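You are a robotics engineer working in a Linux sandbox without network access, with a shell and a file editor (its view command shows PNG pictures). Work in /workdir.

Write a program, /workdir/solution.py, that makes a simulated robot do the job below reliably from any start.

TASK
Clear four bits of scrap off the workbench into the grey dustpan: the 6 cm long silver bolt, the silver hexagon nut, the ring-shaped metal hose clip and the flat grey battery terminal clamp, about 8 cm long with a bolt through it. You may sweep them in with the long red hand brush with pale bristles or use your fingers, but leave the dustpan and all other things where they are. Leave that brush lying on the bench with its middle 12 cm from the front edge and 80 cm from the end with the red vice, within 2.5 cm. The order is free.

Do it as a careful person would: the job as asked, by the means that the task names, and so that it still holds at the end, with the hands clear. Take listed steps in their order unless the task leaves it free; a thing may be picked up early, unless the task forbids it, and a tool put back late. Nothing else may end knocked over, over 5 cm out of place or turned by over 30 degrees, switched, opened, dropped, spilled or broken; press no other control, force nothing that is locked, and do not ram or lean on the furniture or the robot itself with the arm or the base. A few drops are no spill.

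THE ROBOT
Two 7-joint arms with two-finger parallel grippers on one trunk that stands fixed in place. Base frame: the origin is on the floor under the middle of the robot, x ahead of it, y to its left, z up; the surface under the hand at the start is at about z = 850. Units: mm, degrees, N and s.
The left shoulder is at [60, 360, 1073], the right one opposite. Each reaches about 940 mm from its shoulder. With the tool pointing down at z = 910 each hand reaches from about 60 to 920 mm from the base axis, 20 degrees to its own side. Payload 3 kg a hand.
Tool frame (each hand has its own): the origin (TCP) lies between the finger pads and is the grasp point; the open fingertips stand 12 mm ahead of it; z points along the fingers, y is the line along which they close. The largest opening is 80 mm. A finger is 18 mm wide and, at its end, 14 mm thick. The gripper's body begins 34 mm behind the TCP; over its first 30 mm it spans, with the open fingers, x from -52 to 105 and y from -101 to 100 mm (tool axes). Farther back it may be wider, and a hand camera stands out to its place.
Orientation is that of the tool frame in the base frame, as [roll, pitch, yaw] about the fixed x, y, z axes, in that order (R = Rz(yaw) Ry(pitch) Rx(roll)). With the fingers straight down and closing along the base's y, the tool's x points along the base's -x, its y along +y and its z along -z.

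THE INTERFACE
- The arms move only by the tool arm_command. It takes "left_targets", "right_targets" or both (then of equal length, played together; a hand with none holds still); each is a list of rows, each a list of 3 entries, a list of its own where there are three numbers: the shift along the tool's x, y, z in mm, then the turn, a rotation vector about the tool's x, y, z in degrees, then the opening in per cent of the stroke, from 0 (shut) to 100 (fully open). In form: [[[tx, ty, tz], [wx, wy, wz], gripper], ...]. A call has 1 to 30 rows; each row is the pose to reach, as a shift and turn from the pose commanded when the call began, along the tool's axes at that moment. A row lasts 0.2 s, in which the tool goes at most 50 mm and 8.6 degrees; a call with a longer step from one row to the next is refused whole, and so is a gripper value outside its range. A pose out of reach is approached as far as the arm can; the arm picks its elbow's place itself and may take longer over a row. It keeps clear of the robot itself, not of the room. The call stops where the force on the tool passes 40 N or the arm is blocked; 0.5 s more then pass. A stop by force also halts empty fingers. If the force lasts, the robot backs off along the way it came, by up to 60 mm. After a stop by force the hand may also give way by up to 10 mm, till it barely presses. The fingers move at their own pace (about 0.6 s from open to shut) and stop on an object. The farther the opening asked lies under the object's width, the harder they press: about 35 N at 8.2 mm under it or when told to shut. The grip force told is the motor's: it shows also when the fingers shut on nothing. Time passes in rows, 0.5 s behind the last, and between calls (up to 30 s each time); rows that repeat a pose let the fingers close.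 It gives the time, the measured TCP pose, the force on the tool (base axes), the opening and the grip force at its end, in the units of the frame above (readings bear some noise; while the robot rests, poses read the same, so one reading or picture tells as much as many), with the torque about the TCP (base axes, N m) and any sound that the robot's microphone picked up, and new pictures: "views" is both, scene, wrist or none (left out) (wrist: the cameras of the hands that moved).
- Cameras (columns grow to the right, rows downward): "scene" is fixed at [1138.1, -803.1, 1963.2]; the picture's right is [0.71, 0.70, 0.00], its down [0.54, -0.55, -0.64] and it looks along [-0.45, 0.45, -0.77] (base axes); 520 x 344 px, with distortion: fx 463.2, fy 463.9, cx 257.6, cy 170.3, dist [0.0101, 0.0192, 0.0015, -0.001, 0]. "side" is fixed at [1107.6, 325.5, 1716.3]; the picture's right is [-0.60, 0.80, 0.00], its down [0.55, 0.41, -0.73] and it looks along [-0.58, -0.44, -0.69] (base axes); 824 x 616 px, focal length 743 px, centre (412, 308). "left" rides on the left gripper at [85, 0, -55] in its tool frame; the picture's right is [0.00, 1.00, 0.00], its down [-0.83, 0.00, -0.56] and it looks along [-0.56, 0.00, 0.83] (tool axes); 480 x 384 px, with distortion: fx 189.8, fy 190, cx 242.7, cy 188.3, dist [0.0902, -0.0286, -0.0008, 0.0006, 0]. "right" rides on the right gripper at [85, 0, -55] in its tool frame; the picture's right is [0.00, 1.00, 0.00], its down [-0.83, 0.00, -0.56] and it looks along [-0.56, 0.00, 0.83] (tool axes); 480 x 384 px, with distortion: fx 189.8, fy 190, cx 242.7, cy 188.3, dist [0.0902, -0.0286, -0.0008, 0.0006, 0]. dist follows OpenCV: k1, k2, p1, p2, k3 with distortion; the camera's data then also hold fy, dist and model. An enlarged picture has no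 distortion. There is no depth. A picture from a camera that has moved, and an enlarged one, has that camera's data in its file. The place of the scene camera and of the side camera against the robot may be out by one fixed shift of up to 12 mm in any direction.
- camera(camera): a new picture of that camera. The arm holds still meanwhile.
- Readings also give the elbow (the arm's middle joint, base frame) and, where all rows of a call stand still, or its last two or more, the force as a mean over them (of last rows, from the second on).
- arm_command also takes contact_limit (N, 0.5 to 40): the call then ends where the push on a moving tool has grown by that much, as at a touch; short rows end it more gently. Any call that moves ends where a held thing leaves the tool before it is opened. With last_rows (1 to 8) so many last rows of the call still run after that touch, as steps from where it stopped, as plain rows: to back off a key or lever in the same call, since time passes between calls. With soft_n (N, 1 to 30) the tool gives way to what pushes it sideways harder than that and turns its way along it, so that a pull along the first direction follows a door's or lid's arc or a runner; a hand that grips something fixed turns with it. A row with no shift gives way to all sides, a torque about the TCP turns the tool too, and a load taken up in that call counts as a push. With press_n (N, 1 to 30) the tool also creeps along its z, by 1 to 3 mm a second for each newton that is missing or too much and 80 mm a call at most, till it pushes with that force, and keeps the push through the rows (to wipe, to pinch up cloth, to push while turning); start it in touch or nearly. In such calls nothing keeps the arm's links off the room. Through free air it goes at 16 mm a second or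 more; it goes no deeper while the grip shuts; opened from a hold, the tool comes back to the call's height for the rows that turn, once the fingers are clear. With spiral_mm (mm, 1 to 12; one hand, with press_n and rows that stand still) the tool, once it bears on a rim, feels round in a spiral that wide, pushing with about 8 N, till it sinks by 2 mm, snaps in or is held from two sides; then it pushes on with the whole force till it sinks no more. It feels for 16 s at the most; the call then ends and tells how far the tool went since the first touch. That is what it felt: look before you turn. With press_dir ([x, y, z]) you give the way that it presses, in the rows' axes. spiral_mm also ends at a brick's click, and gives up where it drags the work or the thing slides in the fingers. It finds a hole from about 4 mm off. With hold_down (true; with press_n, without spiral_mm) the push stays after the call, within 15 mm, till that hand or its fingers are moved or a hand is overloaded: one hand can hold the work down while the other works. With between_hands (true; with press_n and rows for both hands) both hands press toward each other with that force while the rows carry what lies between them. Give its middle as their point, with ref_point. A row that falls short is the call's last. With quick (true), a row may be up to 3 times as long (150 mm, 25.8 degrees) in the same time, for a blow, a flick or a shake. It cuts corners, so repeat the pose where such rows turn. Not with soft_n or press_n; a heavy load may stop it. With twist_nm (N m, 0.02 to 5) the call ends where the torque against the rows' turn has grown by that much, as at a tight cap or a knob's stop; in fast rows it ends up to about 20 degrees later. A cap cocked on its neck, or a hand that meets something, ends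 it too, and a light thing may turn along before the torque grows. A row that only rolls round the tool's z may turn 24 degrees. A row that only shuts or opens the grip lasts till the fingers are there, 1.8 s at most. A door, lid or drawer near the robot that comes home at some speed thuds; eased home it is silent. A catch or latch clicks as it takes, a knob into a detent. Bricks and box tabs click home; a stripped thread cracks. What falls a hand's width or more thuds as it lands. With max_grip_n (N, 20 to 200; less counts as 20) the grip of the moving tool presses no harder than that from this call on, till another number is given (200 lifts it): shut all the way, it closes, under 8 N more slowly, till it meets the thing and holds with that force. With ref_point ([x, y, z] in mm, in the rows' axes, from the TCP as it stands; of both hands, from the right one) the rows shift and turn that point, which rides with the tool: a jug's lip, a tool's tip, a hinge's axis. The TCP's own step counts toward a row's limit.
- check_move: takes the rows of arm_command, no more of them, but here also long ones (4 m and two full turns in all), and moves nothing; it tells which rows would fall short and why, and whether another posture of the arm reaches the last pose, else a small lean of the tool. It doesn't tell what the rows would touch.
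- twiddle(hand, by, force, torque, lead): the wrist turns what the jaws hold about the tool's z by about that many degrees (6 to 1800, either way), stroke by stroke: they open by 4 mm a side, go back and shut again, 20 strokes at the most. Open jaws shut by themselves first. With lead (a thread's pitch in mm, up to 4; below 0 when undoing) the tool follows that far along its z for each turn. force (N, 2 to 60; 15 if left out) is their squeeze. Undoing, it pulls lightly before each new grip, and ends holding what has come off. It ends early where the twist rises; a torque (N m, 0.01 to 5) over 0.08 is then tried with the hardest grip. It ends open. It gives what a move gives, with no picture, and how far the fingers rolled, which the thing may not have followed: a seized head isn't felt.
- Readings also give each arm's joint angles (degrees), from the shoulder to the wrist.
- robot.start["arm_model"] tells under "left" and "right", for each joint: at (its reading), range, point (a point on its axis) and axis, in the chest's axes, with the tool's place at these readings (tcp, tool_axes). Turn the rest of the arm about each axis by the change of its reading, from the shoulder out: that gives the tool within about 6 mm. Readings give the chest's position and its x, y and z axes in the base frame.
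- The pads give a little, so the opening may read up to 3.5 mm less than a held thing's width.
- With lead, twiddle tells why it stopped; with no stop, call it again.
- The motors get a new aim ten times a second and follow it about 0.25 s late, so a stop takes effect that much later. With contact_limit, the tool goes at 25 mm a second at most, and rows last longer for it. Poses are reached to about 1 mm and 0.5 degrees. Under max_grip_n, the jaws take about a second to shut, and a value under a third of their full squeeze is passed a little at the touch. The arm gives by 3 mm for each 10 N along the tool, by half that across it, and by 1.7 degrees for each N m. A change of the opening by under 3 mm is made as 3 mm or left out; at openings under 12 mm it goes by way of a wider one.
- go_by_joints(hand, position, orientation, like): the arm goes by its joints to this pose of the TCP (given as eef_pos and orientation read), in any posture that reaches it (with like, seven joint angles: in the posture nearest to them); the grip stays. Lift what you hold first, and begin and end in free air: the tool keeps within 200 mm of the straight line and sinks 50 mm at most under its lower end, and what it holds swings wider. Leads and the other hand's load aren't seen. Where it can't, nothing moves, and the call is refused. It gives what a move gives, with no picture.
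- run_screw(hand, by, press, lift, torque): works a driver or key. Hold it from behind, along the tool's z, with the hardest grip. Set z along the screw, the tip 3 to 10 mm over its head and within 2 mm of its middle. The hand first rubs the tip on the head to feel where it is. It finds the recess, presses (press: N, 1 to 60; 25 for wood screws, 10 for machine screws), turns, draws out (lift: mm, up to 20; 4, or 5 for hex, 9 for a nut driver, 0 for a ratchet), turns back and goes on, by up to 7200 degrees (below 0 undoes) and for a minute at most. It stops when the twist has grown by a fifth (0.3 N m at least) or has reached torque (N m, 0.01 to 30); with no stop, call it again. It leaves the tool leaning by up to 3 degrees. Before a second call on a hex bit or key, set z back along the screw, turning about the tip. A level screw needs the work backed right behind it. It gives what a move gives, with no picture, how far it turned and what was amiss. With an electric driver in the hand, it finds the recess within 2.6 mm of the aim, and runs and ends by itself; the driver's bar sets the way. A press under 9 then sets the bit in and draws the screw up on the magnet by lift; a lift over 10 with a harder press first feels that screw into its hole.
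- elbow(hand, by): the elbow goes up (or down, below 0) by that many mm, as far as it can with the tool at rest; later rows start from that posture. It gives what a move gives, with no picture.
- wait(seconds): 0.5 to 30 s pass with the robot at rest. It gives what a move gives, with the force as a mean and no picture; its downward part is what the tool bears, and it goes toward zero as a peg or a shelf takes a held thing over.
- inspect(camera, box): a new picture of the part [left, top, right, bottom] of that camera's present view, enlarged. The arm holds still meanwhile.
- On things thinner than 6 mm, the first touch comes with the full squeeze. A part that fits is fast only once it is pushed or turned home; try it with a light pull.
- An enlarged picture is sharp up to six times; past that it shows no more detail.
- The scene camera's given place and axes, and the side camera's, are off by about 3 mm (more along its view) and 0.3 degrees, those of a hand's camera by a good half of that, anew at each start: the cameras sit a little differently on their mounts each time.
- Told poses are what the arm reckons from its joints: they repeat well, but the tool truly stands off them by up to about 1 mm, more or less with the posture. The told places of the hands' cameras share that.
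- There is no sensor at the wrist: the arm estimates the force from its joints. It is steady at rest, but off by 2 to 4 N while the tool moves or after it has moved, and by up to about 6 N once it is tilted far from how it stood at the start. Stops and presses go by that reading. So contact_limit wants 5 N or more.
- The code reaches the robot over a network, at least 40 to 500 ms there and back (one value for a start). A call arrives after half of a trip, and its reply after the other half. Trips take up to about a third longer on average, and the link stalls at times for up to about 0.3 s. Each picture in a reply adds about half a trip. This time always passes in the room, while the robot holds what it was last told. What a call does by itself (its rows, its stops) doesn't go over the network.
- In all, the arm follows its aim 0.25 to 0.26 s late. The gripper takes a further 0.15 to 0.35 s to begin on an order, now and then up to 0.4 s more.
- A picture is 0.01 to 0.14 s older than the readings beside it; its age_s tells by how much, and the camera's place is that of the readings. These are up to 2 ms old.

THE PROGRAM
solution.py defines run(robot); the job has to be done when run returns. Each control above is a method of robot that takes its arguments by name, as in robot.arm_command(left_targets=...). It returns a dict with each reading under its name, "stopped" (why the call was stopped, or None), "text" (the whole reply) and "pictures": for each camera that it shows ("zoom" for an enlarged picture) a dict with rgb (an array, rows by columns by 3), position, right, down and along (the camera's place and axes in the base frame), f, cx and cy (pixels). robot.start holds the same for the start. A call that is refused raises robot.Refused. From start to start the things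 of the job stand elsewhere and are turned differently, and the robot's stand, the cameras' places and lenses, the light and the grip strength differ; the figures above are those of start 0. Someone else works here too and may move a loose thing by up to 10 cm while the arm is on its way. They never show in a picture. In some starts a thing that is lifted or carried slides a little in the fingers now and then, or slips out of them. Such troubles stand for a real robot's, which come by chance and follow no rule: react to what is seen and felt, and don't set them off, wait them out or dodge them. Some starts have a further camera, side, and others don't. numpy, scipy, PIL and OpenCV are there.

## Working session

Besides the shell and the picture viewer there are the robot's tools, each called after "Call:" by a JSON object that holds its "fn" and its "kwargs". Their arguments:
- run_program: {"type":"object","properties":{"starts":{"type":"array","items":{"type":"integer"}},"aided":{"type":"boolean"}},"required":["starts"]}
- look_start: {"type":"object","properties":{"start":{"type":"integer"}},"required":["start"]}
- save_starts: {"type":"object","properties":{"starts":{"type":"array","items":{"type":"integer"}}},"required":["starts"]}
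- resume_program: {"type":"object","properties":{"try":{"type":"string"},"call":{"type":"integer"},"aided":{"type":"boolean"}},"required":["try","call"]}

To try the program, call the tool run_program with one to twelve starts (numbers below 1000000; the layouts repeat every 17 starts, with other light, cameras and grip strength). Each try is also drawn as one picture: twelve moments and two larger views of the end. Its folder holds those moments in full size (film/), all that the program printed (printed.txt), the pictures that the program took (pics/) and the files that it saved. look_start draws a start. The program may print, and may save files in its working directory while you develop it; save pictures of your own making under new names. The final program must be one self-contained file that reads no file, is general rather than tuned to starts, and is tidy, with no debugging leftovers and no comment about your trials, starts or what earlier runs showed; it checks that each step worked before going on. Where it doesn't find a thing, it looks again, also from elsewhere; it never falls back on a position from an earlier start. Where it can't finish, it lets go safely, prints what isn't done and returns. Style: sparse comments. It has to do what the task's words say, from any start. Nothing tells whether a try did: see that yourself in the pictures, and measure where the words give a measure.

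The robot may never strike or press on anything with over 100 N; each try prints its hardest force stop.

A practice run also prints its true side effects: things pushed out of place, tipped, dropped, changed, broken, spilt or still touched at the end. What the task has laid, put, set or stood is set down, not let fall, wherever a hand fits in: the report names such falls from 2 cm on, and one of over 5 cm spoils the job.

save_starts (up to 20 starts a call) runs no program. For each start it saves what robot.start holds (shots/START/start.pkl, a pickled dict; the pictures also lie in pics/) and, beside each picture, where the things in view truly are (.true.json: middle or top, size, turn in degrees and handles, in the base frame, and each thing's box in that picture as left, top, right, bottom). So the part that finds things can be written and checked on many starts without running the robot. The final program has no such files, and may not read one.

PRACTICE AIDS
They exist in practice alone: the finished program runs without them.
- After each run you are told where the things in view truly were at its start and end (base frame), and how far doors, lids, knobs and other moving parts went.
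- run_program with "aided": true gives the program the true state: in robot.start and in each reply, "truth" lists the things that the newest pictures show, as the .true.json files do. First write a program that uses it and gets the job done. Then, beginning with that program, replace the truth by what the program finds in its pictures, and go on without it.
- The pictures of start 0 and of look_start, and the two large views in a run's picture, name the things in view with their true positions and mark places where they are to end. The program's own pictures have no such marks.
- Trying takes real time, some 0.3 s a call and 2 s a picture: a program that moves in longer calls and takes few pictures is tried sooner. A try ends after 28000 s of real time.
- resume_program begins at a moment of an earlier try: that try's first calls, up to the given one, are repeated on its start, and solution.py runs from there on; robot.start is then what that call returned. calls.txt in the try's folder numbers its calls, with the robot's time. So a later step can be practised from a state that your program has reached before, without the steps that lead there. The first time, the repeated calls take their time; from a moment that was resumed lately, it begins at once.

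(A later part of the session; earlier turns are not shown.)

```bash
cd /workdir && cat p2.py
```

```text
# Planning

SHOULDER = {'left': np.array([60.0, 360, 1073]), 'right': np.array([60.0, -360, 1073])}
PARK = {'left': np.array([430.0, 480, 1180, 0, 0]), 'right': np.array([430.0, -560, 1180, 0, 0])}
CAMERA = np.array([85, 0, -55])
CLUTTER = (STRIP + 8, 44), (STRIP + 65, 88)  # unmeasured things behind the strip: from how far back, how tall
HOVER = BENCH + 115  # the fingertips clear everything near the strip
GRAZE = -3  # the least clearance worth a try by feel; the blocks are a little too large


def tool_axes(pose):
    (cy, cp), (sy, sp) = np.cos(np.radians(pose[3:])), np.sin(np.radians(pose[3:]))
    return np.array([[-cy * cp, -sy, -cy * sp], [-sy * cp, cy, -sy * sp], [sp, 0, -cp]])


def carried(points, pose):
    return points @ tool_axes(pose).T + pose[:3]


def raised(pose, z):
    return np.r_[pose[:2], max(pose[2], z), pose[3:]]


def hand_for(xy):
    return 'left' if xy[1] > 0 else 'right'


def unwound(hand, yaw):
    """The same yaw within the one turn that the hand's wrist has, which is longer toward the other hand."""
    middle = -45 * np.sign(SHOULDER[hand][1])
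    return middle + wrap(yaw - middle)


def reaches(hand, pose, most_yaw=110):
    along = tool_axes(pose)[:, 2]
    wrist = pose[:3] - 207 * along - SHOULDER[hand]
    depth = wrist @ along
    stretch = np.hypot(np.linalg.norm(wrist - depth * along) - 88, depth)
    last_joint = np.sign(SHOULDER[hand][1]) * (pose[3] - np.degrees(np.arctan2(wrist[1], wrist[0])))
    return abs(pose[3]) <= most_yaw and -200 < last_joint < 119 and stretch < 700


def looking(spot, eye, height):
    """The pose that holds the hand's camera over eye with the spot in view."""
    pose = np.array([0, 0, 0, 0, max(15 - np.degrees(np.arctan2(spot[0] - eye[0], height)), -15)])
    pose[:3] = [*eye, BENCH + height] - tool_axes(pose) @ CAMERA
    return pose


def station(spot, height):
    """A pose that looks down on the spot as steeply as the arm's reach allows, or None."""
    hand = hand_for(spot)
    back = (SHOULDER[hand][:2] - spot) / distance(SHOULDER[hand], spot)
    poses = (looking(spot, spot + away * back, height) for away in range(0, 400, 25))
    return next((pose for pose in poses if reaches(hand, pose)), None)


def gripping(xy, z, yaw, pitch):
    """The pose that grips at xy with the fingers' lowest corner at z; a leaning finger grips with that corner."""
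    axes = tool_axes([0, 0, 0, yaw, pitch])
    return np.r_[xy - (axes @ [-pitch / 6, 0, 9])[:2], z + np.abs(axes[2]) @ [9, 0, 12], yaw, pitch]


@cache
def lattice(xs, ys, z, step=8):
    return np.array([[x, y, z] for x, y in product(*[np.linspace(a, b, int((b - a) / step) + 2) for a, b in (xs, ys)])])


BODY = np.vstack([lattice((-20, 20), (-88, 88), -33), lattice((-24, 24), (-102, 102), -44),
                  lattice((-52, -28), (-17, 17), -39), lattice((-52, -28), (-17, 17), -72),
                  lattice((72, 108), (-14, 14), -45), lattice((-45, 45), (-45, 45), -105, 15)])


def hand_points(opening):
    """Points in the tool frame on the hand's underside and on the ground that its fingers close over."""
    finger = np.vstack([lattice((-9, 9), (-opening / 2, 14), 12, 5), lattice((-10, 10), (14, 18), -6),
                        lattice((-11, 11), (18, 26), -24)])
    finger[:, 1] += opening / 2
    return np.vstack([BODY, finger, finger * [1, -1, 1]])


def footprint(thing):
    points = np.vstack([lattice(block[:2], block[2:4], thing.base) for block in thing.shape.blocks])
    points[:, :2] = thing.to_base(points[:, :2])
    return points


def columns(points, size=7):
    """Blocks that stand on a grid and reach up to the points."""
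    tops = {tuple(point[:2] // size * size): point[2] - BENCH for point in points[points[:, 2].argsort()]}
    return [(x, x + size, y, y + size, top) for (x, y), top in tops.items()]


class Obstacles:
    """The blocks of things, and further ones in the base frame."""

    def __init__(self, things, clutter):
        groups = [(thing.xy, thing.frame(), thing.base, thing.shape.blocks) for thing in things]
        self.centres, self.frames, self.halves, self.tops, self.undersides = map(np.array, zip(*[
            (xy + frame @ [x0 + x1, y0 + y1] / 2, frame, [(x1 - x0) / 2, (y1 - y0) / 2], base + top,
             base + underside[0] if underside else 0)
            for xy, frame, base, blocks in groups + [(0, np.eye(2), BENCH, clutter)]
            for x0, x1, y0, y1, top, *underside in blocks]))

    def gaps(self, points):
        """How far each point lies beside and above each block."""
        own = (points[:, :2] - self.centres[:, None]) @ self.frames
        beyond = np.abs(own) - self.halves[:, None]
        return np.maximum(beyond[..., 0], beyond[..., 1]), points[:, 2] - self.tops[:, None]

    def clearance(self, points):
        return np.maximum(*self.gaps(points)).min()

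    def level_clearance(self, points):
        """The clearance of points that come in from the side, and so may pass under a block."""
        return np.max([*self.gaps(points), self.undersides[:, None] - points[:, 2]], 0).min()

    def lifting_clearance(self, points):
        """How far the points are from catching under a block as they rise."""
        return np.min(self.gaps(points)[0][self.undersides > 0] - 5, initial=np.inf)


def cheapness(way):
    return way[0]


def crowding(clearance, wanted):
    return 0.2 * max(0, wanted - clearance) + 3 * np.clip(4 - clearance, 0, 10)


def discouraged(pose, failed):
    return sum(4 * max(0, 1 - np.linalg.norm(pose - other) / 40) for other in failed)


@dataclass
class Grasp:
    hand: str
    hold: Hold
    flip: float
    pitch: float
    height: float
    skew: float
    room: float = 0  # left round the open hand and over the thing

    @property
    def opening(self):
        return min(80, self.hold.width * 1.15 + 19 + abs(self.skew) / 2)

    @property
    def release(self):
        return self.hold.width + 14

    def pose(self, thing, skew=0):
        yaw = wrap(thing.yaw + thing.side * self.hold.direction - 90 + self.flip + skew)
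        return gripping(thing.to_base(self.hold.point), thing.base + self.height, yaw, self.pitch)

    def load(self, thing):
        """The held thing's footprint in the tool frame."""
        pose = self.pose(thing)
        return (footprint(thing) - pose[:3]) @ tool_axes(pose)


def grasps(hand, thing, obstacles, failed):
    """Every way for the hand to take the thing, with its cost."""
    for hold in thing.shape.holds:
        for way in product((0, 180), (0, -15, 15, 30), hold.heights, hold.skews):
            grasp = Grasp(hand, hold, *way)
            pose = grasp.pose(thing, grasp.skew)
            if not (reaches(hand, pose) and reaches(hand, raised(pose, HOVER))):
                continue
            lean = np.degrees(-tool_axes(pose)[:2, 2]) @ thing.frame() - [hold.lean, 0]
            cost = hold.cost + np.hypot(*lean) / 8 + abs(grasp.skew) / 8 + (grasp.height - hold.heights[0]) / 2
            grasp.room = min(obstacles.clearance(carried(hand_points(grasp.opening), pose)),
                             obstacles.lifting_clearance(carried(grasp.load(thing), pose)))
            cost += abs(pose[3]) / 100 + crowding(grasp.room, 14)
            yield cost + discouraged(pose, failed), grasp


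def places(grasp, thing, targets, obstacles, failed):
    """Every target at which the grasp can set the thing down, with its cost."""
    hand = hand_points(grasp.release)
    start = grasp.pose(thing)
    for cost, target in targets:
        pose = grasp.pose(target)
        if reaches(grasp.hand, pose) and reaches(grasp.hand, raised(pose, HOVER)):
            cost += crowding(obstacles.clearance(carried(hand, pose)), 12) + abs(pose[3] - start[3]) / 120
            yield cost + discouraged(pose, failed), target


def presses(hand, thing, shift, obstacles, failed):
    """Every pose and opening in which the shut fingertips can bear on the thing and draw it by the shift."""
    steps = np.linspace(0, [*shift, 0], int(np.hypot(*shift) / 15) + 2)
    asides = (0, 0), (0, -7), (0, 7), (-4, 0), (4, 0)
    for (*crest, top), yaw, aside in product(thing.shape.crests, range(-105, 106, 15), asides):
        pose = np.r_[thing.to_base(crest) + turn(yaw) @ aside, thing.base + top + 12, yaw, 0]
        points = carried(hand_points(0), pose)
        # Only the fingers' sloping backs may graze, never their tips.
        tips = points[points[:, 2] < pose[2] - 11]
        if (reaches(hand, raised(pose, HOVER)) and reaches(hand, pose + [*shift, 0, 0, 0])
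                and obstacles.clearance(points) > GRAZE and obstacles.clearance(tips) > 1):
            room = min(obstacles.clearance(points + step) for step in steps)
            if room > GRAZE:
                yield 4 + crowding(room, 10) + np.hypot(*aside) / 2 + discouraged(pose, failed), pose, 0


def pinches(hand, thing, shift, obstacles, failed):
    """Every pose and opening in which the leaning hand can run in against the shift and pinch the thing."""
    yaw = unwound(hand, np.degrees(np.arctan2(shift[1], shift[0])))
    back, across = ((footprint(thing)[:, :2] - thing.xy) @ turn(yaw)).T
    for short, pitch in product((0, 0.3, 0.6), (15, 30, 42)):
        passed = across[back > short * back.max() - 10]
        opening = min(80, np.ptp(passed) + 22)
        point = thing.xy + turn(yaw) @ [short * back.max(), (passed.min() + passed.max()) / 2]
        inner = gripping(point, thing.base + 2.5, yaw, pitch)
        outer = inner + [*shift, 0, 0, 0]
        if np.ptp(passed) < 68 and all(reaches(hand, pose, 215) for pose in (inner, outer, raised(outer, HOVER))):
            points = hand_points(opening)
            room = min(obstacles.clearance(carried(points, outer)),
                       *(obstacles.level_clearance(carried(points, pose)) for pose in np.linspace(inner, outer, 8)))
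            if room > GRAZE:
                yield 10 * short + pitch / 15 + crowding(room, 10) + discouraged(inner, failed), inner, opening


def route(hand, start, goal, points, margin, obstacles, front):
    """Poses that carry the points low over the bench, away from its edge and over what is in the way."""
    # What is near at either end is climbed over only if the way would come nearer still.
    first, last = (obstacles.gaps(carried(points, pose))[0] - 1 for pose in (start, goal))
    berth = np.minimum(first, last.clip(9, 20))

    def lift_needed(pose):
        beside, above = obstacles.gaps(carried(points, pose))
        return np.max(margin - above[beside < berth], initial=margin)

    def through(*vias):
        corners = np.array([start[:2], *vias, goal[:2]])
        reached = np.r_[0, np.cumsum(np.hypot(*np.diff(corners, axis=0).T) + 1e-6)]
        length = reached[-1]
        along = np.linspace(0, length, int(max(length / 20, abs(goal[3] - start[3]) / 6)) + 2)
        poses = start + np.outer(np.interp(along, [min(60, length / 3), length], [0, 1]), goal - start)
        poses[:, :2] = np.transpose([np.interp(along, reached, c) for c in corners.T])
        if not all(reaches(hand, raised(pose, HOVER - 40)) and reaches(hand, pose) for pose in poses):
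            return 1e6 + length, poses + [0, 0, 80, 0, 0]
        lift = (np.array([lift_needed(pose) for pose in poses]) - np.abs(along - along[:, None])).max(1)
        poses[:, 2] += lift
        brink = np.maximum(front + 90 - poses[:, 0], 0)
        return length * np.mean(1 + (lift - margin + brink) / 12) + 10 * lift.max(), poses

    ys = np.linspace(min(start[1], goal[1]) - 140, max(start[1], goal[1]) + 140, 9)
    ways = [through()] + [through((front + x, y)) for x in (90, 160, 230, 290) for y in ys]
    return min(ways, key=cheapness)[1]
```

```bash
cd /workdir && cat p3.py
```

```text
# Moving

class Arms:
    def __init__(self, robot):
        self.robot, self.state = robot, robot.start
        self.opening = {'left': 80, 'right': 80}

    def pose(self, hand):
        axes = Rotation.from_euler('xyz', self.state[hand + '_orientation'], degrees=True).as_matrix()
        yaw, pitch, _ = Rotation.from_matrix(axes * [-1, 1, -1]).as_euler('ZYX', degrees=True)
        return np.r_[self.state[hand + '_eef_pos'], unwound(hand, yaw), pitch]

    def width(self, hand):
        return self.state[hand + '_width']

    def holds(self, hand):
        return self.opening[hand] == 0 and self.width(hand) > 0.6

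    def move(self, hand, *stops, step=40, **options):
        """Goes through the poses in straight lines and tells whether the hand arrived."""
        path = [self.pose(hand)]
        for stop in stops:
            change = stop - path[-1]
            count = int(max(np.linalg.norm(change[:3]) / step, np.linalg.norm(change[3:]) / 7)) + 1
            path += list(np.linspace(path[-1], stop, count + 1)[1:])
        for first in range(1, len(path), 24):
            chunk = path[first:first + 24]
            here = self.state[hand + '_eef_pos']
            back = Rotation.from_euler('xyz', self.state[hand + '_orientation'], degrees=True).inv()
            rows = [[back.apply(pose[:3] - here).tolist(),
                     (back * Rotation.from_matrix(tool_axes(pose))).as_rotvec(degrees=True).tolist(),
                     self.opening[hand] / 0.8] for pose in chunk]
            self.state = self.robot.arm_command(**{hand + '_targets': rows}, **options)
            if self.state['stopped'] or np.linalg.norm(self.pose(hand) - chunk[-1]) > 6:
                return False
        return True

    def grip(self, hand, opening):
        self.opening[hand] = opening
        rows = [[[0, 0, 0], [0, 0, 0], opening / 0.8]] * 3
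        self.state = self.robot.arm_command(**{hand + '_targets': rows}, max_grip_n=60)

    def ease(self, hand, pose):
        """Goes to the pose by feel and tells how far above it the hand stopped."""
        self.move(hand, pose, step=5, contact_limit=8)
        return self.pose(hand)[2] - pose[2]

    def slide(self, hand, pose, shift):
        """Bears on the thing under the pose and draws it by the shift as long as the fingertips stay on its top."""
        if not self.travel(hand, raised(pose, HOVER), 0):
            return 0
        self.ease(hand, pose - [0, 0, 4, 0, 0])
        count = round(np.hypot(*shift) / 12)
        for _ in range(count):
            here = self.pose(hand)
            if not (-2.5 < here[2] - pose[2] < 6 and self.move(
                    hand, here + [*shift / count, 0, 0, 0], step=2.5, press_n=6, contact_limit=15)):
                break
        return (self.pose(hand) - pose)[:2]

    def pull(self, hand, pose, shift, opening):
        """Runs in low to the pose, pinches the thing there and draws it out by the shift."""
        outer = pose + [*shift, 0, 0, 0]
        if not (self.travel(hand, raised(outer, HOVER), opening) and self.ease(hand, outer) < 4):
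            return 0
        self.ease(hand, pose)
        self.grip(hand, 0)
        self.ease(hand, outer)
        drawn = (self.pose(hand) - pose)[:2] * self.holds(hand)
        self.grip(hand, opening)
        self.move(hand, outer, step=10)
        return drawn

    def rise(self, hand):
        return self.move(hand, raised(self.pose(hand), HOVER), step=25)

    def travel(self, hand, pose, opening=80):
        """Takes the empty hand to a pose over the bench, with the other hand out of its way."""
        other = 'left' if hand == 'right' else 'right'
        for side, goal, gap in (other, PARK[other], 80), (hand, pose, opening):
            if np.linalg.norm(self.pose(side) - goal) > 3 or self.opening[side] != gap:
                if self.pose(side)[2] < HOVER - 5 and not self.rise(side):
                    return False
                self.opening[side] = gap
                if not self.move(side, raised(self.pose(side), HOVER + 50), raised(goal, HOVER + 50), goal):
                    return False
        return True

    def picture(self, hand):
        return self.robot.camera(camera=hand)['pictures'][hand]

    def zoom(self, hand, centre, half):
        """An enlarged picture of a rectangle of the bench."""
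        corners = np.array([[*(centre + np.multiply(half, signs)), BENCH + 8] for signs in product((-1, 1), repeat=2)])
        pose = self.pose(hand)
        axes = tool_axes(pose)
        pic = dict(self.robot.start['pictures'][hand], position=carried(CAMERA, pose),
                   right=axes[:, 1], down=axes @ [-0.83, 0, -0.56], along=axes @ [-0.56, 0, 0.83])
        u, v = project(pic, corners)
        height, width = pic['rgb'].shape[:2]
        box = np.clip([u.min(), v.min(), u.max() + 1, v.max() + 1],
                      [0, 0, 40, 40], [width - 40, height - 40, width, height])
        return self.robot.inspect(camera=hand, box=box.astype(int).tolist())['pictures']['zoom']


# The job

ORDER = {CLAMP: 0, BOLT: 10, CLIP: 12, NUT: 16, BRUSH: 36}  # big scrap first, unless something is in its way
TRIES = 9  # for each thing


@dataclass
class Plan:
    cost: float
    shape: Shape
    thing: Thing
    grasp: Grasp
    target: Thing
    obstacles: Obstacles


class Job:
    def __init__(self, robot):
        self.arms = Arms(robot)
        self.front = self.brush_goal = None
        self.things = {}  # where each shape was last seen or held
        self.missing = {PAN, BRUSH, *SCRAP}
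        self.failed = []  # poses at which a grasp or a carry did not work, or a thing was drawn
        self.tries = dict.fromkeys(ORDER, 0)

    def measure_bench(self):
        """Finds the front edge and the left end, where the vice stands."""
        for x, y in (490, 620), (420, 700), (560, 540):
            self.arms.travel('left', station(np.array([x, y]), 410))
            pic = self.arms.picture('left')
            front = paint_edge(pic, (x - 210, x + 130), (y - 170, y + 30), 0, 1)
            end = front and paint_edge(pic, (front + STRIP - 90, front + STRIP - 10), (y, y + 530), 1, -1)
            if end:
                self.front = front
                self.brush_goal = np.array([front + BRUSH_FROM_FRONT, end - BRUSH_FROM_END])
                return True
        return False

    def over_pan(self, points, xs=(-40, 150), half_width=120):
        if PAN not in self.things:
            return False
        x, y = self.things[PAN].to_own(points).T
        return bool(np.all((xs[0] < x) & (x < xs[1]) & (np.abs(y) < half_width)))

    def behind_strip(self, xy):
        return xy[0] > self.front + STRIP + 10

    def surface(self, shape, xy):
        if shape in (PAN, BRUSH, BRUSH.toppled):
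            return BENCH
        return BENCH + (PAN_FLOOR if self.over_pan(xy) else MATS * self.behind_strip(xy))

    def in_place(self, thing, slack=0):
        if thing.shape in (BRUSH, BRUSH.toppled):
            return distance(thing.xy, self.brush_goal) < 10 + slack
        return (self.over_pan(thing.xy, (-32 - slack, 102 + slack), 100 + slack)
                and self.over_pan(footprint(thing)[:, :2], (-60, 118 + slack), 140))

    def match(self, pic, posture, spot, half):
        """The best fit in the picture, with a score of 1 or more for a sighting."""
        fit = Matcher(pic, posture, spot, half, self.surface(posture, spot)).best()
        fit.base = self.surface(posture, fit.xy)
        fit.score /= posture.sure[self.over_pan(fit.xy, (-40, 112))]
        return fit

    def look(self, spot, half, shapes, pose, toppled, enough):
        """Looks at a rectangle of the bench, notes the shapes seen there and gives their best fits."""
        if pose is None:
            return []
        hand = hand_for(spot)
        self.arms.travel(hand, pose)
        pic = self.arms.zoom(hand, spot, np.add(half, 35)) if shapes[0] in SCRAP else self.arms.picture(hand)
        fits = []
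        for shape in shapes:
            postures = [shape, shape.toppled] if toppled and shape.toppled else [shape]
            fit = max((self.match(pic, posture, spot, half) for posture in postures), key=lambda fit: fit.score)
            if fit.score >= enough:
                self.things[shape] = fit
                self.missing.discard(shape)
            fits.append(fit)
        return fits

    def peek(self, spot, half, shapes):
        """Looks from low down at what the pan's handle hides of a rectangle."""
        handle = self.things[PAN].to_base([-112, 0])
        for away in (-250, 0), (-180, 170), (-180, -170):
            shapes = [shape for shape in shapes if shape in self.missing]
            if shapes and (np.abs(handle - spot) < half).all():
                self.look(handle, (40, 75), shapes, looking(handle, handle + away, 180), toppled=False, enough=1)

    def spots(self, near, half, shifted):
        """The middles of rectangles that cover the bench within reach, the nearest first."""
        xs = np.arange(self.front + half[0] * (not shifted), self.front + 440, 2 * half[0])
        ys = [y for y in half[1] * np.arange(shifted - 11, 11, 2) if abs(y) < 760]
        return sorted(map(np.array, product(xs, ys)),
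                      key=lambda xy: (distance(xy, near) // 220, hand_for(xy) != hand_for(near), distance(xy, near)))

    def find(self, *wanted):
        """Looks where the things were last, then ever farther off, and all over again from other places."""
        self.missing.update(wanted)
        last = {shape: self.things[shape].xy for shape in wanted if shape in self.things}
        near = next(iter(last.values()), (self.front + STRIP / 2, 0))
        small = wanted[0] in SCRAP
        half, height = ((60, 80), 340) if small else ((150, 250), 390)
        views = [([shape], xy, height, self.things[shape].shape is shape.toppled) for shape, xy in last.items()]
        views += [(wanted, xy, height - 50 * again, again) for again in (0, 1) for xy in self.spots(near, half, again)]
        for expected, spot, height, toppled in views:
            shapes = [shape for shape in expected if shape in self.missing]
            if shapes and not small:
                self.look(spot, half, shapes, station(spot, height), toppled=True, enough=1)
            elif shapes:
                shapes += [shape for shape in SCRAP if shape not in self.missing
                           and (np.abs(self.things[shape].xy - spot) < half).all()]
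                fits = self.look(spot, half, shapes, station(spot, height), toppled, enough=1.25)
                for shape, fit in zip(shapes, fits):
                    # A doubtful sighting is settled from closer by.
                    if shape in self.missing and fit.score > 0.82:
                        self.look(fit.xy, (25, 25), [shape], station(fit.xy, 250), toppled, min(1, 2.1 - fit.score))
                if (last or toppled) and PAN in self.things:
                    self.peek(spot, half, shapes)
        return self.missing.isdisjoint(wanted)

    def clutter(self, xy, measure):
        """Blocks for the things behind the strip; round a spot among them they are measured from three pictures."""
        if xy[0] < self.front + STRIP - 30:
            return [(self.front + back, 2000, -2000, 2000, top) for back, top in CLUTTER]
        blocks = [(self.front + back, 2000, *ys, top)
                  for back, top in CLUTTER for ys in ((-2000, xy[1] - 115), (xy[1] + 115, 2000))]
        hand = hand_for(xy)
        pose = station(xy, 300)
        if measure and pose is not None:
            pics = []
            for aside in (0, 0), (-50, 30), (-50, -30):
                self.arms.travel(hand, pose + [*aside, 0, 0, 0])
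                pics.append(self.arms.zoom(hand, xy, (150, 150)))
            blocks += [block for block in columns(tall_points(pics, xy, 150)) if self.behind_strip(block)]
        return blocks

    def laid(self, thing, xy, yaw):
        return replace(thing, xy=xy, yaw=yaw, base=self.surface(thing.shape, xy))

    def brush_targets(self, brush, obstacles):
        for yaw, off in product((-90, 90), (0, -15, 15, -30, 30)):
            target = self.laid(brush, self.brush_goal, yaw + off)
            room = obstacles.clearance(footprint(target))
            yield abs(off) / 10 + abs(wrap(target.yaw - brush.yaw)) / 30 + crowding(room, 20), target

    def pan_targets(self, thing, obstacles):
        pan = self.things[PAN]
        for x, y, yaw in product((10, 30, 48, 64, 80), range(-80, 81, 16), range(0, 360, 15)):
            target = self.laid(thing, pan.to_base([x, y]), pan.yaw + yaw)
            points = footprint(target)
            if self.over_pan(points[:, :2], (-25, 104), 97):
                # Filling the pan from its sides leaves room for the rest.
                aside = np.abs(pan.to_own(points[:, :2])[:, 1]).min()
                yield 4 - aside / 15 + crowding(obstacles.clearance(points) - 4, 12), target

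    def handover_targets(self, thing, obstacles):
        """Free spots nearer to the pan, from which the other hand can go on."""
        pan = self.things[PAN]
        for x, y in product((100, 180), range(-500, 501, 50)):
            target = self.laid(thing, np.array([self.front + x, y]), thing.yaw)
            left = distance(target.xy, pan.xy)
            if 220 < left < distance(thing.xy, pan.xy) - 60:
                yield 12 + left / 60 + crowding(obstacles.clearance(footprint(target)) - 40, 30), target

    def plan(self, shape, clutter):
        """The cheapest way to take a thing to its place, or on the way there."""
        thing = self.things[shape]
        obstacles = Obstacles([other for other in self.things.values() if other is not thing], clutter)
        targets = list((self.brush_targets if shape is BRUSH else self.pan_targets)(thing, obstacles))
        plans = []
        for hand in SHOULDER:
            if shape in SCRAP and hand != hand_for(self.things[PAN].xy):
                spare = list(self.handover_targets(thing, obstacles))
            else:
                spare = []
            for cost, grasp in sorted(grasps(hand, thing, obstacles, self.failed), key=cheapness)[:3]:
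                cost += distance(SHOULDER[hand], thing.xy) / 200
                plans += [Plan(cost + more, shape, thing, grasp, target, obstacles)
                          for more, target in places(grasp, thing, targets + spare, obstacles, self.failed)]
        return min(plans, key=lambda plan: plan.cost, default=None)

    def shifts(self, hand, thing, obstacles):
        """Straight ways to where a cramped thing is in place or can be gripped, with their costs."""
        for angle, length in product(range(0, 360, 30), (30, 70, 130, 180)):
            shift = turn(self.things[PAN].yaw + angle) @ [length, 0]
            target = self.laid(thing, thing.xy + shift, thing.yaw)
            points = footprint(target)
            room = obstacles.clearance(points)
            safe = self.front + 45 < target.xy[0] and (shift[0] < 3 or points[:, 0].max() < self.front + STRIP + 5)
            if safe and room > 1 and self.over_pan(target.xy) == self.over_pan(thing.xy):
                costs = [0] if self.in_place(target) else [cost for cost, _ in grasps(hand, target, obstacles, [])]
                yield min(costs, default=99) + crowding(room, 15) + length / 30, shift

    def free(self, shape, obstacles):
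        """Draws a thing clear of a wall, a neighbour or the pan's handle; tells whether there was a way to."""
        arms, thing = self.arms, self.things[shape]
        hand = hand_for(thing.xy)
        means = (presses,) if self.behind_strip(thing.xy) else (presses, pinches)
        ways = [(cost + more, pose, shift, opening)
                for cost, shift in sorted(self.shifts(hand, thing, obstacles), key=cheapness)[:20]
                for poses in means for more, pose, opening in poses(hand, thing, shift, obstacles, self.failed)]
        if ways:
            _, pose, shift, opening = min(ways, key=cheapness)
            self.failed.append(pose)
            drawn = arms.pull(hand, pose, shift, opening) if opening else arms.slide(hand, pose, shift)
            self.things[shape] = replace(thing, xy=thing.xy + drawn)
            arms.rise(hand)
        return bool(ways)

    def pick(self, thing, grasp):
        arms, hand = self.arms, grasp.hand
        pose = grasp.pose(thing, grasp.skew)
        if arms.travel(hand, raised(pose, HOVER), grasp.opening) and arms.ease(hand, pose) < 4:
            arms.grip(hand, 0)
            if arms.holds(hand) and abs(arms.width(hand) - grasp.hold.width) < 5:
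                return True
            arms.grip(hand, grasp.opening)
        self.failed.append(pose)
        return False

    def carry(self, plan, target):
        """Takes the held thing to the target and stands it there; tells whether that worked."""
        arms, grasp, hand = self.arms, plan.grasp, plan.grasp.hand
        start, goal, now = grasp.pose(plan.thing), grasp.pose(target), arms.pose(hand)
        load = grasp.load(plan.thing)
        margin = 8 if plan.shape is BRUSH else 10 + np.hypot(*load[:, :2].T).max() / 5
        points = np.vstack([load, hand_points(grasp.hold.width)])
        poses = route(hand, np.r_[now[:2], start[2], now[3:]], goal, points, margin, plan.obstacles, self.front)
        if not (arms.move(hand, raised(poses[0], now[2]), step=10) and arms.move(hand, *poses[1:], step=35)):
            return False
        if arms.ease(hand, goal) > 3 and arms.holds(hand):
            # What has slid in the fingers touches early and may have been dragged askew.
            arms.move(hand, arms.pose(hand) + [0, 0, 8, 0, 0], step=4)
            return arms.ease(hand, goal) < 15
        return True

    def shift(self, plan):
        """One try at taking a thing to its target; afterwards it is expected where the fingers last had it."""
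        arms, grasp, hand = self.arms, plan.grasp, plan.grasp.hand
        if self.pick(plan.thing, grasp):
            for target in plan.target, plan.thing:
                if self.carry(plan, target) or not arms.holds(hand):
                    break
                self.failed += [grasp.pose(plan.thing), grasp.pose(target)]
            pose = grasp.pose(target)
            self.things[plan.shape] = replace(target, xy=target.xy + (arms.pose(hand) - pose)[:2])
            self.let_go(hand, pose[2], grasp.release)
        arms.rise(hand)

    def let_go(self, hand, z, opening):
        arms = self.arms
        if arms.holds(hand):
            if arms.pose(hand)[2] > z + 15:
                arms.ease(hand, np.r_[arms.pose(hand)[:2], z, arms.pose(hand)[3:]])
            arms.grip(hand, opening)

    def to_do(self, shape):
        return self.missing.isdisjoint((shape, PAN)) and not self.in_place(self.things[shape])

    def waiting(self):
        return [shape for shape in ORDER if self.to_do(shape) and self.tries[shape] < TRIES]

    def rank(self, plan):
        """The brush comes last, unless it is in the way of scrap."""
        if plan.shape is not BRUSH:
            return plan.cost + ORDER[plan.shape]
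        brush = Obstacles([plan.thing], [])
        gaps = [brush.clearance(footprint(self.things[shape])) for shape in self.waiting() if shape in SCRAP]
        return plan.cost + (ORDER[BRUSH] if min(gaps, default=0) < 100 else 1000)

    def step(self):
        """Moves the next thing and checks where it ended; tells whether there was any to move."""
        plans = [self.plan(shape, self.clutter(self.things[shape].xy, measure=False)) for shape in self.waiting()]
        first = min(filter(None, plans), key=self.rank, default=None)
        if first is None:
            return False
        shape, clutter = first.shape, self.clutter(first.thing.xy, measure=True)
        self.tries[shape] += 1
        if self.find(shape) and self.to_do(shape) and distance(self.things[shape].xy, first.thing.xy) < 20:
            plan = self.plan(shape, clutter)
            if plan:
                freed = plan.grasp.room < 1 and shape in SCRAP and self.free(shape, plan.obstacles)
                if not freed and plan.grasp.room > GRAZE:
                    self.shift(plan)
                pan = self.things[PAN]
                if shape in SCRAP and self.find(PAN) and distance(pan.xy, self.things[PAN].xy) > 5:
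                    self.tries[shape] += 2  # what keeps nudging the pan is given up sooner
                self.find(shape)
        return True

    def survey(self):
        self.find(PAN, BRUSH)
        self.find(*SCRAP)

    def work(self):
        if not self.measure_bench():
            return
        self.survey()
        while self.step():
            if not self.waiting():
                self.survey()

    def finish(self):
        for hand in PARK:
            self.let_go(hand, BENCH + 13, 80)
        self.arms.travel('left', PARK['left'])

    def undone(self):
        if self.front is None:
            return ["the bench's edges were not found, so nothing was moved"]
        notes = [f'the {shape.name} was not found' for shape in (PAN, BRUSH, *SCRAP) if shape in self.missing]
        return notes + [f'the {shape.name} is not ' + ('at its place' if shape is BRUSH else 'in the dustpan')
                        for shape in (*SCRAP, BRUSH)
                        if shape not in self.missing and not self.in_place(self.things[shape], slack=14)]


def run(robot):
    job = Job(robot)
    for part in job.work, job.finish:
        try:
            part()
        except robot.Refused as refusal:
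            print('A move was refused:', refusal)
    undone = job.undone()
    if undone:
        print('Not done:', '; '.join(undone))
    else:
        print('Done: the scrap is in the dustpan and the brush is at its place.')
```

```bash
cd /workdir && python rep.py 044; echo; tail -n 60 runs/044_start21/log.txt; cat exp3.py; cat devtail.py
```

```text
0 looks 67 clamp/r:9p15 DROP [ 94 -66] h36 clamp/r:13p15 bolt/r:5 DROP [376  63] h17 bolt/r:5 clip/r:9 DROP [100  -8] h23 clip/r:8 nut/r:5 DROP [120  79] h20 SLIDE-nut[118,78] draw brush/l:3 cpu 190
2 looks 82 clamp/r:9p15 DROP [   2 -107] h69 bolt/r:4 FAIL bolt/r:5 slip DROP [87 72] h24 bolt/r:5 clip/l:7 slip DROP [122 -19] h23 clip/l:7 nut/r:6 DROP [110  13] h28 nut/r:20p30 brush/l:4 cpu 202
7 looks 57 clamp/r:9p15 DROP [112 -25] h26 clamp/r:13p15 bolt/r:5 DROP [ 78 -67] h24 clip/r:8 DROP [103   3] h31 nut/r:8 slip DROP [106 -35] h29 nut/r:7 clip/r:16 brush/l:3 cpu 160
8 looks 61 clamp/r:12 DROP [  -7 -161] h64 bolt/r:5 DROP [146  73] h24 clip/r:5 DROP [100 -50] h23 nut/l:3 DROP [304  27] h13 nut/l:3 clip/r:12 clamp/r:26p15 SLIDE-bolt[148,96] draw SLIDE-bolt[125,68] none bolt/r:27p-15 brush/l:4 cpu 211
12 looks 233 clamp/r:9p15 DROP [55 45] h22 bolt/r:4 DROP [320 -59] h18 <38 bolt 0.70 MISS> <40 bolt 0.68 MISS> bolt/r:4 nut/r:4 DROP [171 -22] h18 clip/r:8 DROP [121 -21] h24 <52 clip 0.91 MISS> <53 clip 0.98 MISS> <54 clip 0.75 MISS> <97 clip 0.90 MISS> <98 clip 0.91 MISS> NOTFOUND ['hose clip'] nut/r:5 touch brush/l:4 <146 clip 0.94 MISS> <147 clip 1.00 MISS> <151 clip 0.74 MISS> <195 clip 0.98 MISS> <196 clip 0.88 MISS> NOTFOUND ['hose clip'] cpu 281
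21 looks 77 clamp/r:8p15 DROP [70 99] h69 bolt/l:8 DROP [ 21 -58] h48 clip/l:7 DROP [-92 -58] h80 nut/l:4 DROP [-19 -73] h63 SLIDE-clamp[45,102] draw <37 bolt 0.42 MISS> SLIDE-clip[-89,-59] pull PANMOVED SLIDE-clip[-85,-36] none SLIDE-clip[-85,-36] none SLIDE-clip[-84,-36] none SLIDE-clip[-84,-36] none SLIDE-clip[-85,-36] none brush/l:3 cpu 231

  look 60 [525, -140] 250 [clip 1.23 [524, -140] -1 e2.8]
 find ['hose clip']
    521.7 r 5  [592, -140, 1116] [-180, -15, -180] w 79.6 0.1 F [-1.5, -1.2, 1.7]  
  look 61 [524, -140] 340 [clip 1.19 [525, -140] -0 e3.2] [nut 1.21 [486, -210] 12 e4.6]
    524.7 r 5  [593, -140, 1025] [180, -15, -180] w 79.6 0.0 F [0.1, 0.3, -1.0]  
  look 62 [525, -140] 250 [clip 1.22 [525, -140] -2 e2.7]
SLIDE hose clip pan [-85.0, -36.0]
NOSLIDE
 find ['dustpan']
    534.1 r 7  [629, -224, 1165] [-180, -15, -180] w 79.6 0.1 F [0.2, -2.5, 1.4]  
  look 63 [562, -224] 390 [dustpan 1.24 [562, -224] -89 e5.4]
 find ['hose clip']
    538.4 r 5  [593, -139, 1115] [-180, -15, 180] w 79.6 0.0 F [-0.5, -1.3, 3.1]  
  look 64 [525, -140] 340 [clip 1.22 [525, -140] -1 e3.0] [nut 1.20 [485, -210] 13 e4.6]
    541.2 r 5  [592, -140, 1025] [180, -15, -180] w 79.6 0.0 F [-1.4, -0.8, 2.8]  
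  look 65 [525, -140] 250 [clip 1.24 [524, -140] 1 e3.4]
 find ['brush']
    545.6 r 14  [429, -560, 1181] [180, 0, -180] w 79.6 0.0 F [-0.8, -0.5, 1.5]  
    547.9 l 7  [543, 347, 1165] [-180, -15, 180] w 80.0 0.0 F [0.7, 0.8, 0.4]  
  look 66 [475, 347] 390 [brush 1.64 [473, 348] -90 e1.8]
SHIFT brush cost 3.0 left (40, 0) 90 pitch 0 h 37 skew 0 [473.0, 308.0, 899.0, 90.0, 0.0] -> pan [-394.0, -23.0] [532.0, 130.0, 899.0, 90.0, 0.0]
    555.0 l 17  [473, 308, 965] [-180, 0, -90] w 60.0 0.1 F [1.2, 0.2, 2.8]  
    558.5 l 14 g [474, 308, 899] [-180, 0, -90] w 60.0 0.0 F [1.0, 0.0, 2.0]  
    560.5 l 3  [474, 308, 899] [-180, 0, -90] w 35.6 45.1 F [0.8, -0.6, 2.2]  
      TRUTH brush [474.0, 347.0, 850.0, -90.0, 928.0] -> [473.0, 347.0, 858.0, -90.0, 937.0] tilt 1
    562.4 l 1  [474, 308, 908] [180, 0, -90] w 35.6 45.3 F [0.8, 0.0, -3.0]  
      TRUTH brush [473.0, 347.0, 858.0, -90.0, 937.0] -> [532.0, 169.0, 858.0, -90.0, 937.0] tilt 1
    565.1 l 10  [532, 130, 908] [-180, 0, -90] w 35.6 44.9 F [-0.1, 1.0, -1.5]  
      TRUTH brush [532.0, 169.0, 858.0, -90.0, 937.0] -> [532.0, 169.0, 850.0, -90.0, 928.0] tilt 1
    566.3 l 2 g [532, 130, 899] [-180, 0, -90] w 35.6 44.2 F [1.2, 0.5, 0.4]  
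    568.0 l 3  [532, 130, 899] [-180, 0, -90] w 49.6 0.0 F [0.9, 0.4, 1.8]  
    569.4 l 3  [532, 130, 965] [-180, 0, -90] w 49.6 0.1 F [0.4, 1.3, -0.5]  
 find ['brush']
    573.5 l 17  [600, 169, 1164] [180, -15, 180] w 79.6 0.0 F [0.6, 0.1, 0.8]  
  look 67 [532, 170] 390 [brush 1.64 [533, 170] -90 e1.9]
 find ['dustpan', 'brush']
    579.2 l 11  [429, 480, 1179] [-180, 0, -180] w 79.6 0.0 F [0.9, -0.1, 0.2]  
    582.5 r 12  [630, -225, 1165] [180, -15, 180] w 79.6 0.0 F [-0.4, -1.7, 1.7]  
  look 68 [562, -224] 390 [dustpan 1.24 [562, -224] -89 e5.2]
    587.9 r 12  [431, -560, 1181] [-180, 0, -180] w 79.6 0.1 F [0.5, -0.9, 1.3]  
    590.8 l 11  [601, 170, 1164] [180, -15, -180] w 79.6 0.1 F [0.5, -0.2, 0.0]  
  look 69 [533, 170] 390 [brush 1.64 [533, 170] -90 e1.8]
 find ['nut', 'hose clip', 'bolt', 'battery terminal clamp']
    596.3 l 11  [430, 481, 1180] [-180, 0, -180] w 79.6 0.1 F [1.1, 0.1, 0.5]  
    599.6 r 12  [551, -202, 1116] [180, -15, 180] w 79.6 0.0 F [-2.3, -1.1, -0.3]  
  look 70 [482, -201] 340 [nut 1.19 [486, -209] 12 e3.6]
    601.9 r 5  [554, -210, 1024] [-180, -15, 180] w 79.6 0.1 F [-1.1, 0.3, 1.7]  
  look 71 [486, -209] 250 [nut 1.17 [486, -209] 13 e3.4]
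    604.2 r 6  [592, -140, 1115] [-180, -15, -180] w 79.6 0.0 F [-0.2, 0.6, 2.5]  
  look 72 [524, -140] 340 [clip 1.20 [524, -140] -1 e3.5] [nut 1.21 [485, -210] 13 e4.7]
    607.1 r 5  [593, -140, 1026] [180, -15, 180] w 79.6 0.1 F [-0.1, -0.8, -0.3]  
  look 73 [524, -140] 250 [clip 1.25 [525, -140] -1 e2.9]
    609.7 r 6  [606, -237, 1116] [180, -15, 180] w 79.6 0.0 F [-1.6, -0.7, 2.0]  
  look 74 [537, -237] 340 [bolt 1.73 [542, -243] -81 e4.2] [nut 1.21 [486, -209] 42 e3.2]
    612.1 r 4  [634, -294, 1114] [-180, -15, 180] w 79.6 0.1 F [-2.4, 0.5, 2.0]  
  look 75 [566, -294] 340 [clamp 1.21 [571, -301] -157 e3.6] [bolt 2.12 [542, -242] -81 e3.4]
    615.7 r 5  [639, -300, 1025] [-180, -15, 180] w 79.6 0.0 F [-0.3, -0.6, 2.5]  
  look 76 [571, -301] 250 [clamp 1.41 [571, -300] -158 e3.2]
    619.8 r 12  [431, -561, 1180] [-180, 0, -180] w 79.6 0.1 F [-0.7, 0.1, 0.9]  
cpu 231.753268132
_dropped = set(); _route = route
def _carry(self, plan, target, _orig=Job.carry):
    if plan.shape is BRUSH or plan.shape in _dropped: return _orig(self, plan, target)
    _dropped.add(plan.shape)
    arms, grasp, hand = self.arms, plan.grasp, plan.grasp.hand
    rng = np.random.default_rng(int(abs(plan.thing.xy[0]) * 1000))
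    start, goal, now = grasp.pose(plan.thing), grasp.pose(target), arms.pose(hand)
    load = (footprint(plan.thing) - start[:3]) @ tool_axes(start)
    margin = 10 + np.hypot(*load[:, :2].T).max() / 5
    points = np.vstack([load, hand_points(grasp.hold.width)])
    poses = route(hand, np.r_[now[:2], start[2], now[3:]], goal, points, margin, plan.obstacles, self.front)
    pan = self.things[PAN]
    d = np.array([Obstacles([pan], []).gaps(p[None, :3])[0].min() for p in poses])
    w = np.exp(-np.abs(d - 10) / 25) + 0.03; w[0] = 0
    k = rng.choice(len(poses), p=w / w.sum())
    arms.move(hand, raised(poses[0], now[2]), step=10); arms.move(hand, *poses[1:k + 1], step=35)
    _log('DROP', plan.shape.name, 'pan', pan.to_own(poses[k][:2]).round(), 'height', round(poses[k][2] - start[2]))
    arms.grip(hand, min(80, grasp.hold.width + 25))
    return False
Job.carry = _carry


# ---- development logger (not part of the final program)
import pickle as _pk, time as _time
def _log(*a):
    with open('log.txt', 'a') as f: print(*a, file=f)
_T = {}; _PICS = []
_NAMES = {'hand brush': 'brush'}
def _truth(r):
    for t in r.get('truth', []):
        n = _NAMES.get(t['name'], t['name'])
        if n in ('bolt', 'nut', 'hose clip', 'battery terminal clamp', 'brush', 'dustpan') and 'centre' in t:
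            new = np.array([*t['centre'][:2], t['foot_top_z'][0], t['yaw'], t['foot_top_z'][1]])
            if n == 'hose clip': new[:2] += turn(new[3]) @ [0, 4]
            if n in _T and np.abs(new - _T[n]).max() > 2.5: _log('      TRUTH', n, _T[n].round().tolist(), '->', new.round().tolist(), 'tilt', t['tilt'])
            _T[n] = new
class _Proxy:
    def __init__(s, r):
        s.r = r; s.start = dict(r.start); s.Refused = r.Refused; _truth(r.start)
        if not {'left', 'right'} <= set(s.start.get('pictures', {})):
            s.start['pictures'] = {h: r.camera(camera=h)['pictures'][h] for h in ('left', 'right')}
    def __getattr__(s, n):
        def f(**k):
            r = getattr(s.r, n)(**k); _truth(r)
            if n == 'arm_command':
                h = 'left' if 'left_targets' in k else 'right'
                extra = [l for l in r['text'].split('\n') if not l.startswith(('t:', 'left', 'right', 'chest'))]
                _log('   ', r['t'], h[0], len(k[h + '_targets']), 'g' if 'contact_limit' in k else '', np.round(r[h + '_eef_pos']).astype(int).tolist(), np.round(r[h + '_orientation']).astype(int).tolist(), 'w', r[h + '_width'], r[h + '_grip_force'], 'F', r[h + '_force'], ('STOP ' + r['stopped']) if r['stopped'] else '', ('X ' + str(extra)) if extra and not r['stopped'] else '')
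            else:
                for p in r['pictures'].values(): _PICS.append(dict(p, truth={k: v.copy() for k, v in _T.items()}))
            return r
        return f
def _wrap(cls, name, before=None, after=None):
    orig = getattr(cls, name)
    def f(s, *a, **k):
        if before: before(s, *a, **k)
        r = orig(s, *a, **k)
        if after: after(s, r, *a, **k)
        return r
    setattr(cls, name, f)
def _looked(s, fits, spot, half, shapes, pose, toppled, enough):
    height = None if pose is None else round(carried(CAMERA, pose)[2] - BENCH)
    if fits: _PICS[-1].update(spot=spot, half=half, base=s.surface(shapes[0], spot), shapes=[x.name for x in shapes], front=s.front, fits=[(f.shape.name, f.score, f.xy, f.yaw, f.side) for f in fits])
    def one(f):
        t = _T.get(f.shape.name); hit = f.score >= enough
        there = t is not None and (np.abs(t[:2] - spot) < half).all()
        if not hit and not there: return f'{f.shape.name.split()[-1]} {f.score:.2f}'
        e = f' e{distance(t, f.xy):.1f}' if t is not None else ''
        tag = ' FALSE' if hit and t is not None and distance(t, f.xy) > 12 else ' MISS' if not hit and f.score < 1 else ''
        return f'[{f.shape.name.split()[-1]} {f.score:.2f} {f.xy.round().astype(int).tolist()} {f.yaw:.0f}{"F" if f.side < 0 or f.shape in (BRUSH.toppled, NUT.toppled) else ""}{e}{tag}]'
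    _log('  look', len(_PICS) - 1, np.round(spot).astype(int).tolist(), height, *map(one, fits))
_wrap(Job, 'look', after=_looked)
_wrap(Job, 'find', before=lambda s, *w: _log(' find', [x.name for x in w]), after=lambda s, r, *w: r or _log(' NOTFOUND', [x.name for x in w if x in s.missing]))
_wrap(Job, 'measure_bench', after=lambda s, r: _log('bench', s.front, s.brush_goal))
_wrap(Job, 'shift', before=lambda s, p: _log('SHIFT', p.thing.shape.name, 'cost %.1f' % p.cost, p.grasp.hand, p.grasp.hold.point, p.grasp.hold.direction, 'pitch', p.grasp.pitch, 'h', p.grasp.height, 'skew', p.grasp.skew, p.grasp.pose(p.thing, p.grasp.skew).round().tolist(), '-> pan', s.things[PAN].to_own(p.target.xy).round().tolist(), p.grasp.pose(p.target).round().tolist()))
_wrap(Arms, 'slide', before=lambda s, h, p, sh: _log('DRAW', h, p.round().tolist(), sh.round().tolist()))
_wrap(Arms, 'pull', before=lambda s, h, p, sh, o: _log('PULL', h, p.round().tolist(), sh.round().tolist(), round(o)))
_wrap(Job, 'free', before=lambda s, t, o: _log('SLIDE', t.name, 'pan', s.things[PAN].to_own(s.things[t].xy).round().tolist()), after=lambda s, r, *a: r or _log('NOSLIDE'))
_wrap(Job, 'carry', after=lambda s, r, p, t: r or not s.arms.holds(p.grasp.hand) or _log('CARRYFAIL'))
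_wrap(Job, 'pick', after=lambda s, r, *a: r or _log('PICKFAIL'))
_wrap(Job, 'clutter', after=lambda s, r, xy, measure: measure and len(r) > 2 and (_log('  relief', len(r)), _PICS[-1].update(relief=r, at=xy)))
_run = run
def run(robot):
    try: _run(_Proxy(robot))
    finally:
        _log('cpu', _time.process_time())
        _pk.dump(dict(pics=_PICS, truth=_T), open('data.pkl', 'wb'))
```

```bash
cd /workdir && tail -n 50 runs/044_start12/log.txt; ls runs/044_start12 runs/044_start12/pics | head -80
```

```text
    1143.0 r 7  [810, -465, 1091] [180, 4, 180] w 79.5 0.1 F [-1.0, 2.6, 0.4]  
  look 210 [821, -480] 290 clip 0.50
    1148.2 r 16  [527, -1, 1063] [-180, -15, -180] w 79.5 0.0 F [-2.6, 2.5, -0.5]  
  look 211 [461, 0] 290 clip 0.49
    1151.6 r 6  [649, -1, 1064] [180, -15, -180] w 79.5 0.0 F [-1.8, 1.8, -0.4]  
  look 212 [581, 0] 290 clip 0.57
    1156.1 r 9  [791, -191, 1097] [180, 7, 180] w 79.5 0.0 F [-1.5, 2.9, 0.3]  
  look 213 [821, -160] 290 clip 0.59
    1160.4 r 13  [794, -589, 1096] [180, 7, -180] w 79.5 0.0 F [-1.7, 1.7, 0.8]  
  look 214 [821, -640] 290 clip 0.58
    1165.7 r 16  [719, -37, 1079] [-180, -2, 180] w 79.5 0.0 F [-0.7, 1.7, 0.3]  
  look 215 [701, 0] 290 clip 0.52
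    1168.5 r 4  [778, -64, 1101] [180, 10, -180] w 79.5 0.0 F [-1.6, 2.1, 1.2]  
  look 216 [821, 0] 290 clip 0.65
    1174.0 r 18  [428, -558, 1180] [-180, 0, 180] w 79.5 0.0 F [-1.9, 2.9, 0.5]  
    1177.2 l 11  [528, 160, 1065] [-180, -15, 180] w 80.0 0.0 F [1.0, 0.2, 0.8]  
  look 217 [461, 160] 290 clip 0.50
    1180.3 l 6  [650, 160, 1065] [180, -15, -180] w 80.0 0.0 F [-0.8, 1.3, 1.3]  
  look 218 [581, 160] 290 clip 0.38
    1183.3 l 5  [732, 175, 1077] [-180, -6, 180] w 80.0 0.1 F [-1.4, 0.5, 0.3]  
  look 219 [701, 160] 290 clip 0.51
    1186.2 l 4  [792, 191, 1097] [180, 8, 180] w 80.0 0.0 F [-0.5, 0.2, -1.0]  
  look 220 [821, 160] 290 clip 0.52
    1190.2 l 10  [529, 320, 1064] [-180, -15, 180] w 80.0 0.1 F [0.6, 1.6, 1.1]  
  look 221 [461, 320] 290 clip 0.50
    1193.2 l 5  [649, 320, 1065] [180, -15, 180] w 80.0 0.1 F [0.0, 1.0, -0.5]  
  look 222 [581, 320] 290 clip 0.29
    1196.2 l 5  [751, 322, 1072] [180, -10, -180] w 80.0 0.0 F [0.1, 1.7, -0.1]  
  look 223 [701, 320] 290 clip 0.33
    1199.2 l 5  [810, 325, 1091] [180, 4, -180] w 80.0 0.0 F [0.0, 0.3, -0.1]  
  look 224 [821, 320] 290 clip 0.49
    1203.5 l 11  [529, 480, 1065] [-180, -15, -180] w 80.0 0.0 F [-0.2, 1.0, 1.7]  
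  look 225 [461, 480] 290 clip 0.28
    1206.4 l 5  [649, 480, 1064] [180, -15, 180] w 80.0 0.1 F [0.2, 0.5, 0.0]  
  look 226 [581, 480] 290 clip 0.15
    1209.4 l 5  [750, 476, 1071] [-180, -10, -180] w 80.0 0.2 F [0.0, 1.1, 1.2]  
  look 227 [701, 480] 290 clip 0.38
    1212.3 l 5  [810, 464, 1092] [180, 4, -180] w 80.0 0.0 F [-0.1, 3.3, 0.5]  
  look 228 [821, 480] 290 clip 0.61
    1216.7 l 11  [529, 641, 1066] [-180, -15, -180] w 80.0 0.0 F [0.3, 1.0, 1.8]  
  look 229 [461, 640] 290 clip 0.60
    1219.9 l 5  [649, 639, 1064] [180, -15, 180] w 80.0 0.2 F [-2.0, 2.3, 2.2]  
  look 230 [581, 640] 290 clip 0.69
    1222.7 l 5  [720, 623, 1074] [-180, -7, -180] w 80.0 0.0 F [-1.4, 2.5, -1.0]  
  look 231 [701, 640] 290 clip 0.36
    1225.1 l 5  [739, 615, 1080] [-180, -4, 180] w 80.0 0.0 F [0.0, 2.3, 0.4]  
  look 232 [821, 640] 290 clip 0.44
 NOTFOUND ['hose clip']
    1229.5 l 11  [431, 478, 1180] [180, 0, 180] w 80.0 0.1 F [-1.4, -0.2, 1.0]  
cpu 281.857280889
runs/044_start12:
calls.txt
data.pkl
film
film.png
log.txt
pics
printed.txt
solution.py

runs/044_start12/pics:
000_left.json
000_left.png
000_right.json
000_right.png
000_scene.json
000_scene.png
000_side.json
000_side.png
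004_left.json
004_left.png
008_right.json
008_right.png
012_left.json
012_left.png
016_zoom.json
016_zoom.png
020_zoom.json
020_zoom.png
023_zoom.json
023_zoom.png
025_zoom.json
025_zoom.png
029_zoom.json
029_zoom.png
032_zoom.json
032_zoom.png
034_zoom.json
034_zoom.png
037_zoom.json
037_zoom.png
040_zoom.json
040_zoom.png
044_zoom.json
044_zoom.png
047_zoom.json
047_zoom.png
049_zoom.json
049_zoom.png
052_zoom.json
052_zoom.png
054_zoom.json
054_zoom.png
057_zoom.json
057_zoom.png
059_zoom.json
059_zoom.png
062_zoom.json
062_zoom.png
064_zoom.json
064_zoom.png
068_zoom.json
068_zoom.png
071_zoom.json
071_zoom.png
073_zoom.json
073_zoom.png
076_zoom.json
076_zoom.png
078_zoom.json
078_zoom.png
081_zoom.json
081_zoom.png
083_zoom.json
083_zoom.png
086_zoom.json
086_zoom.png
090_zoom.json
090_zoom.png
093_zoom.json
```

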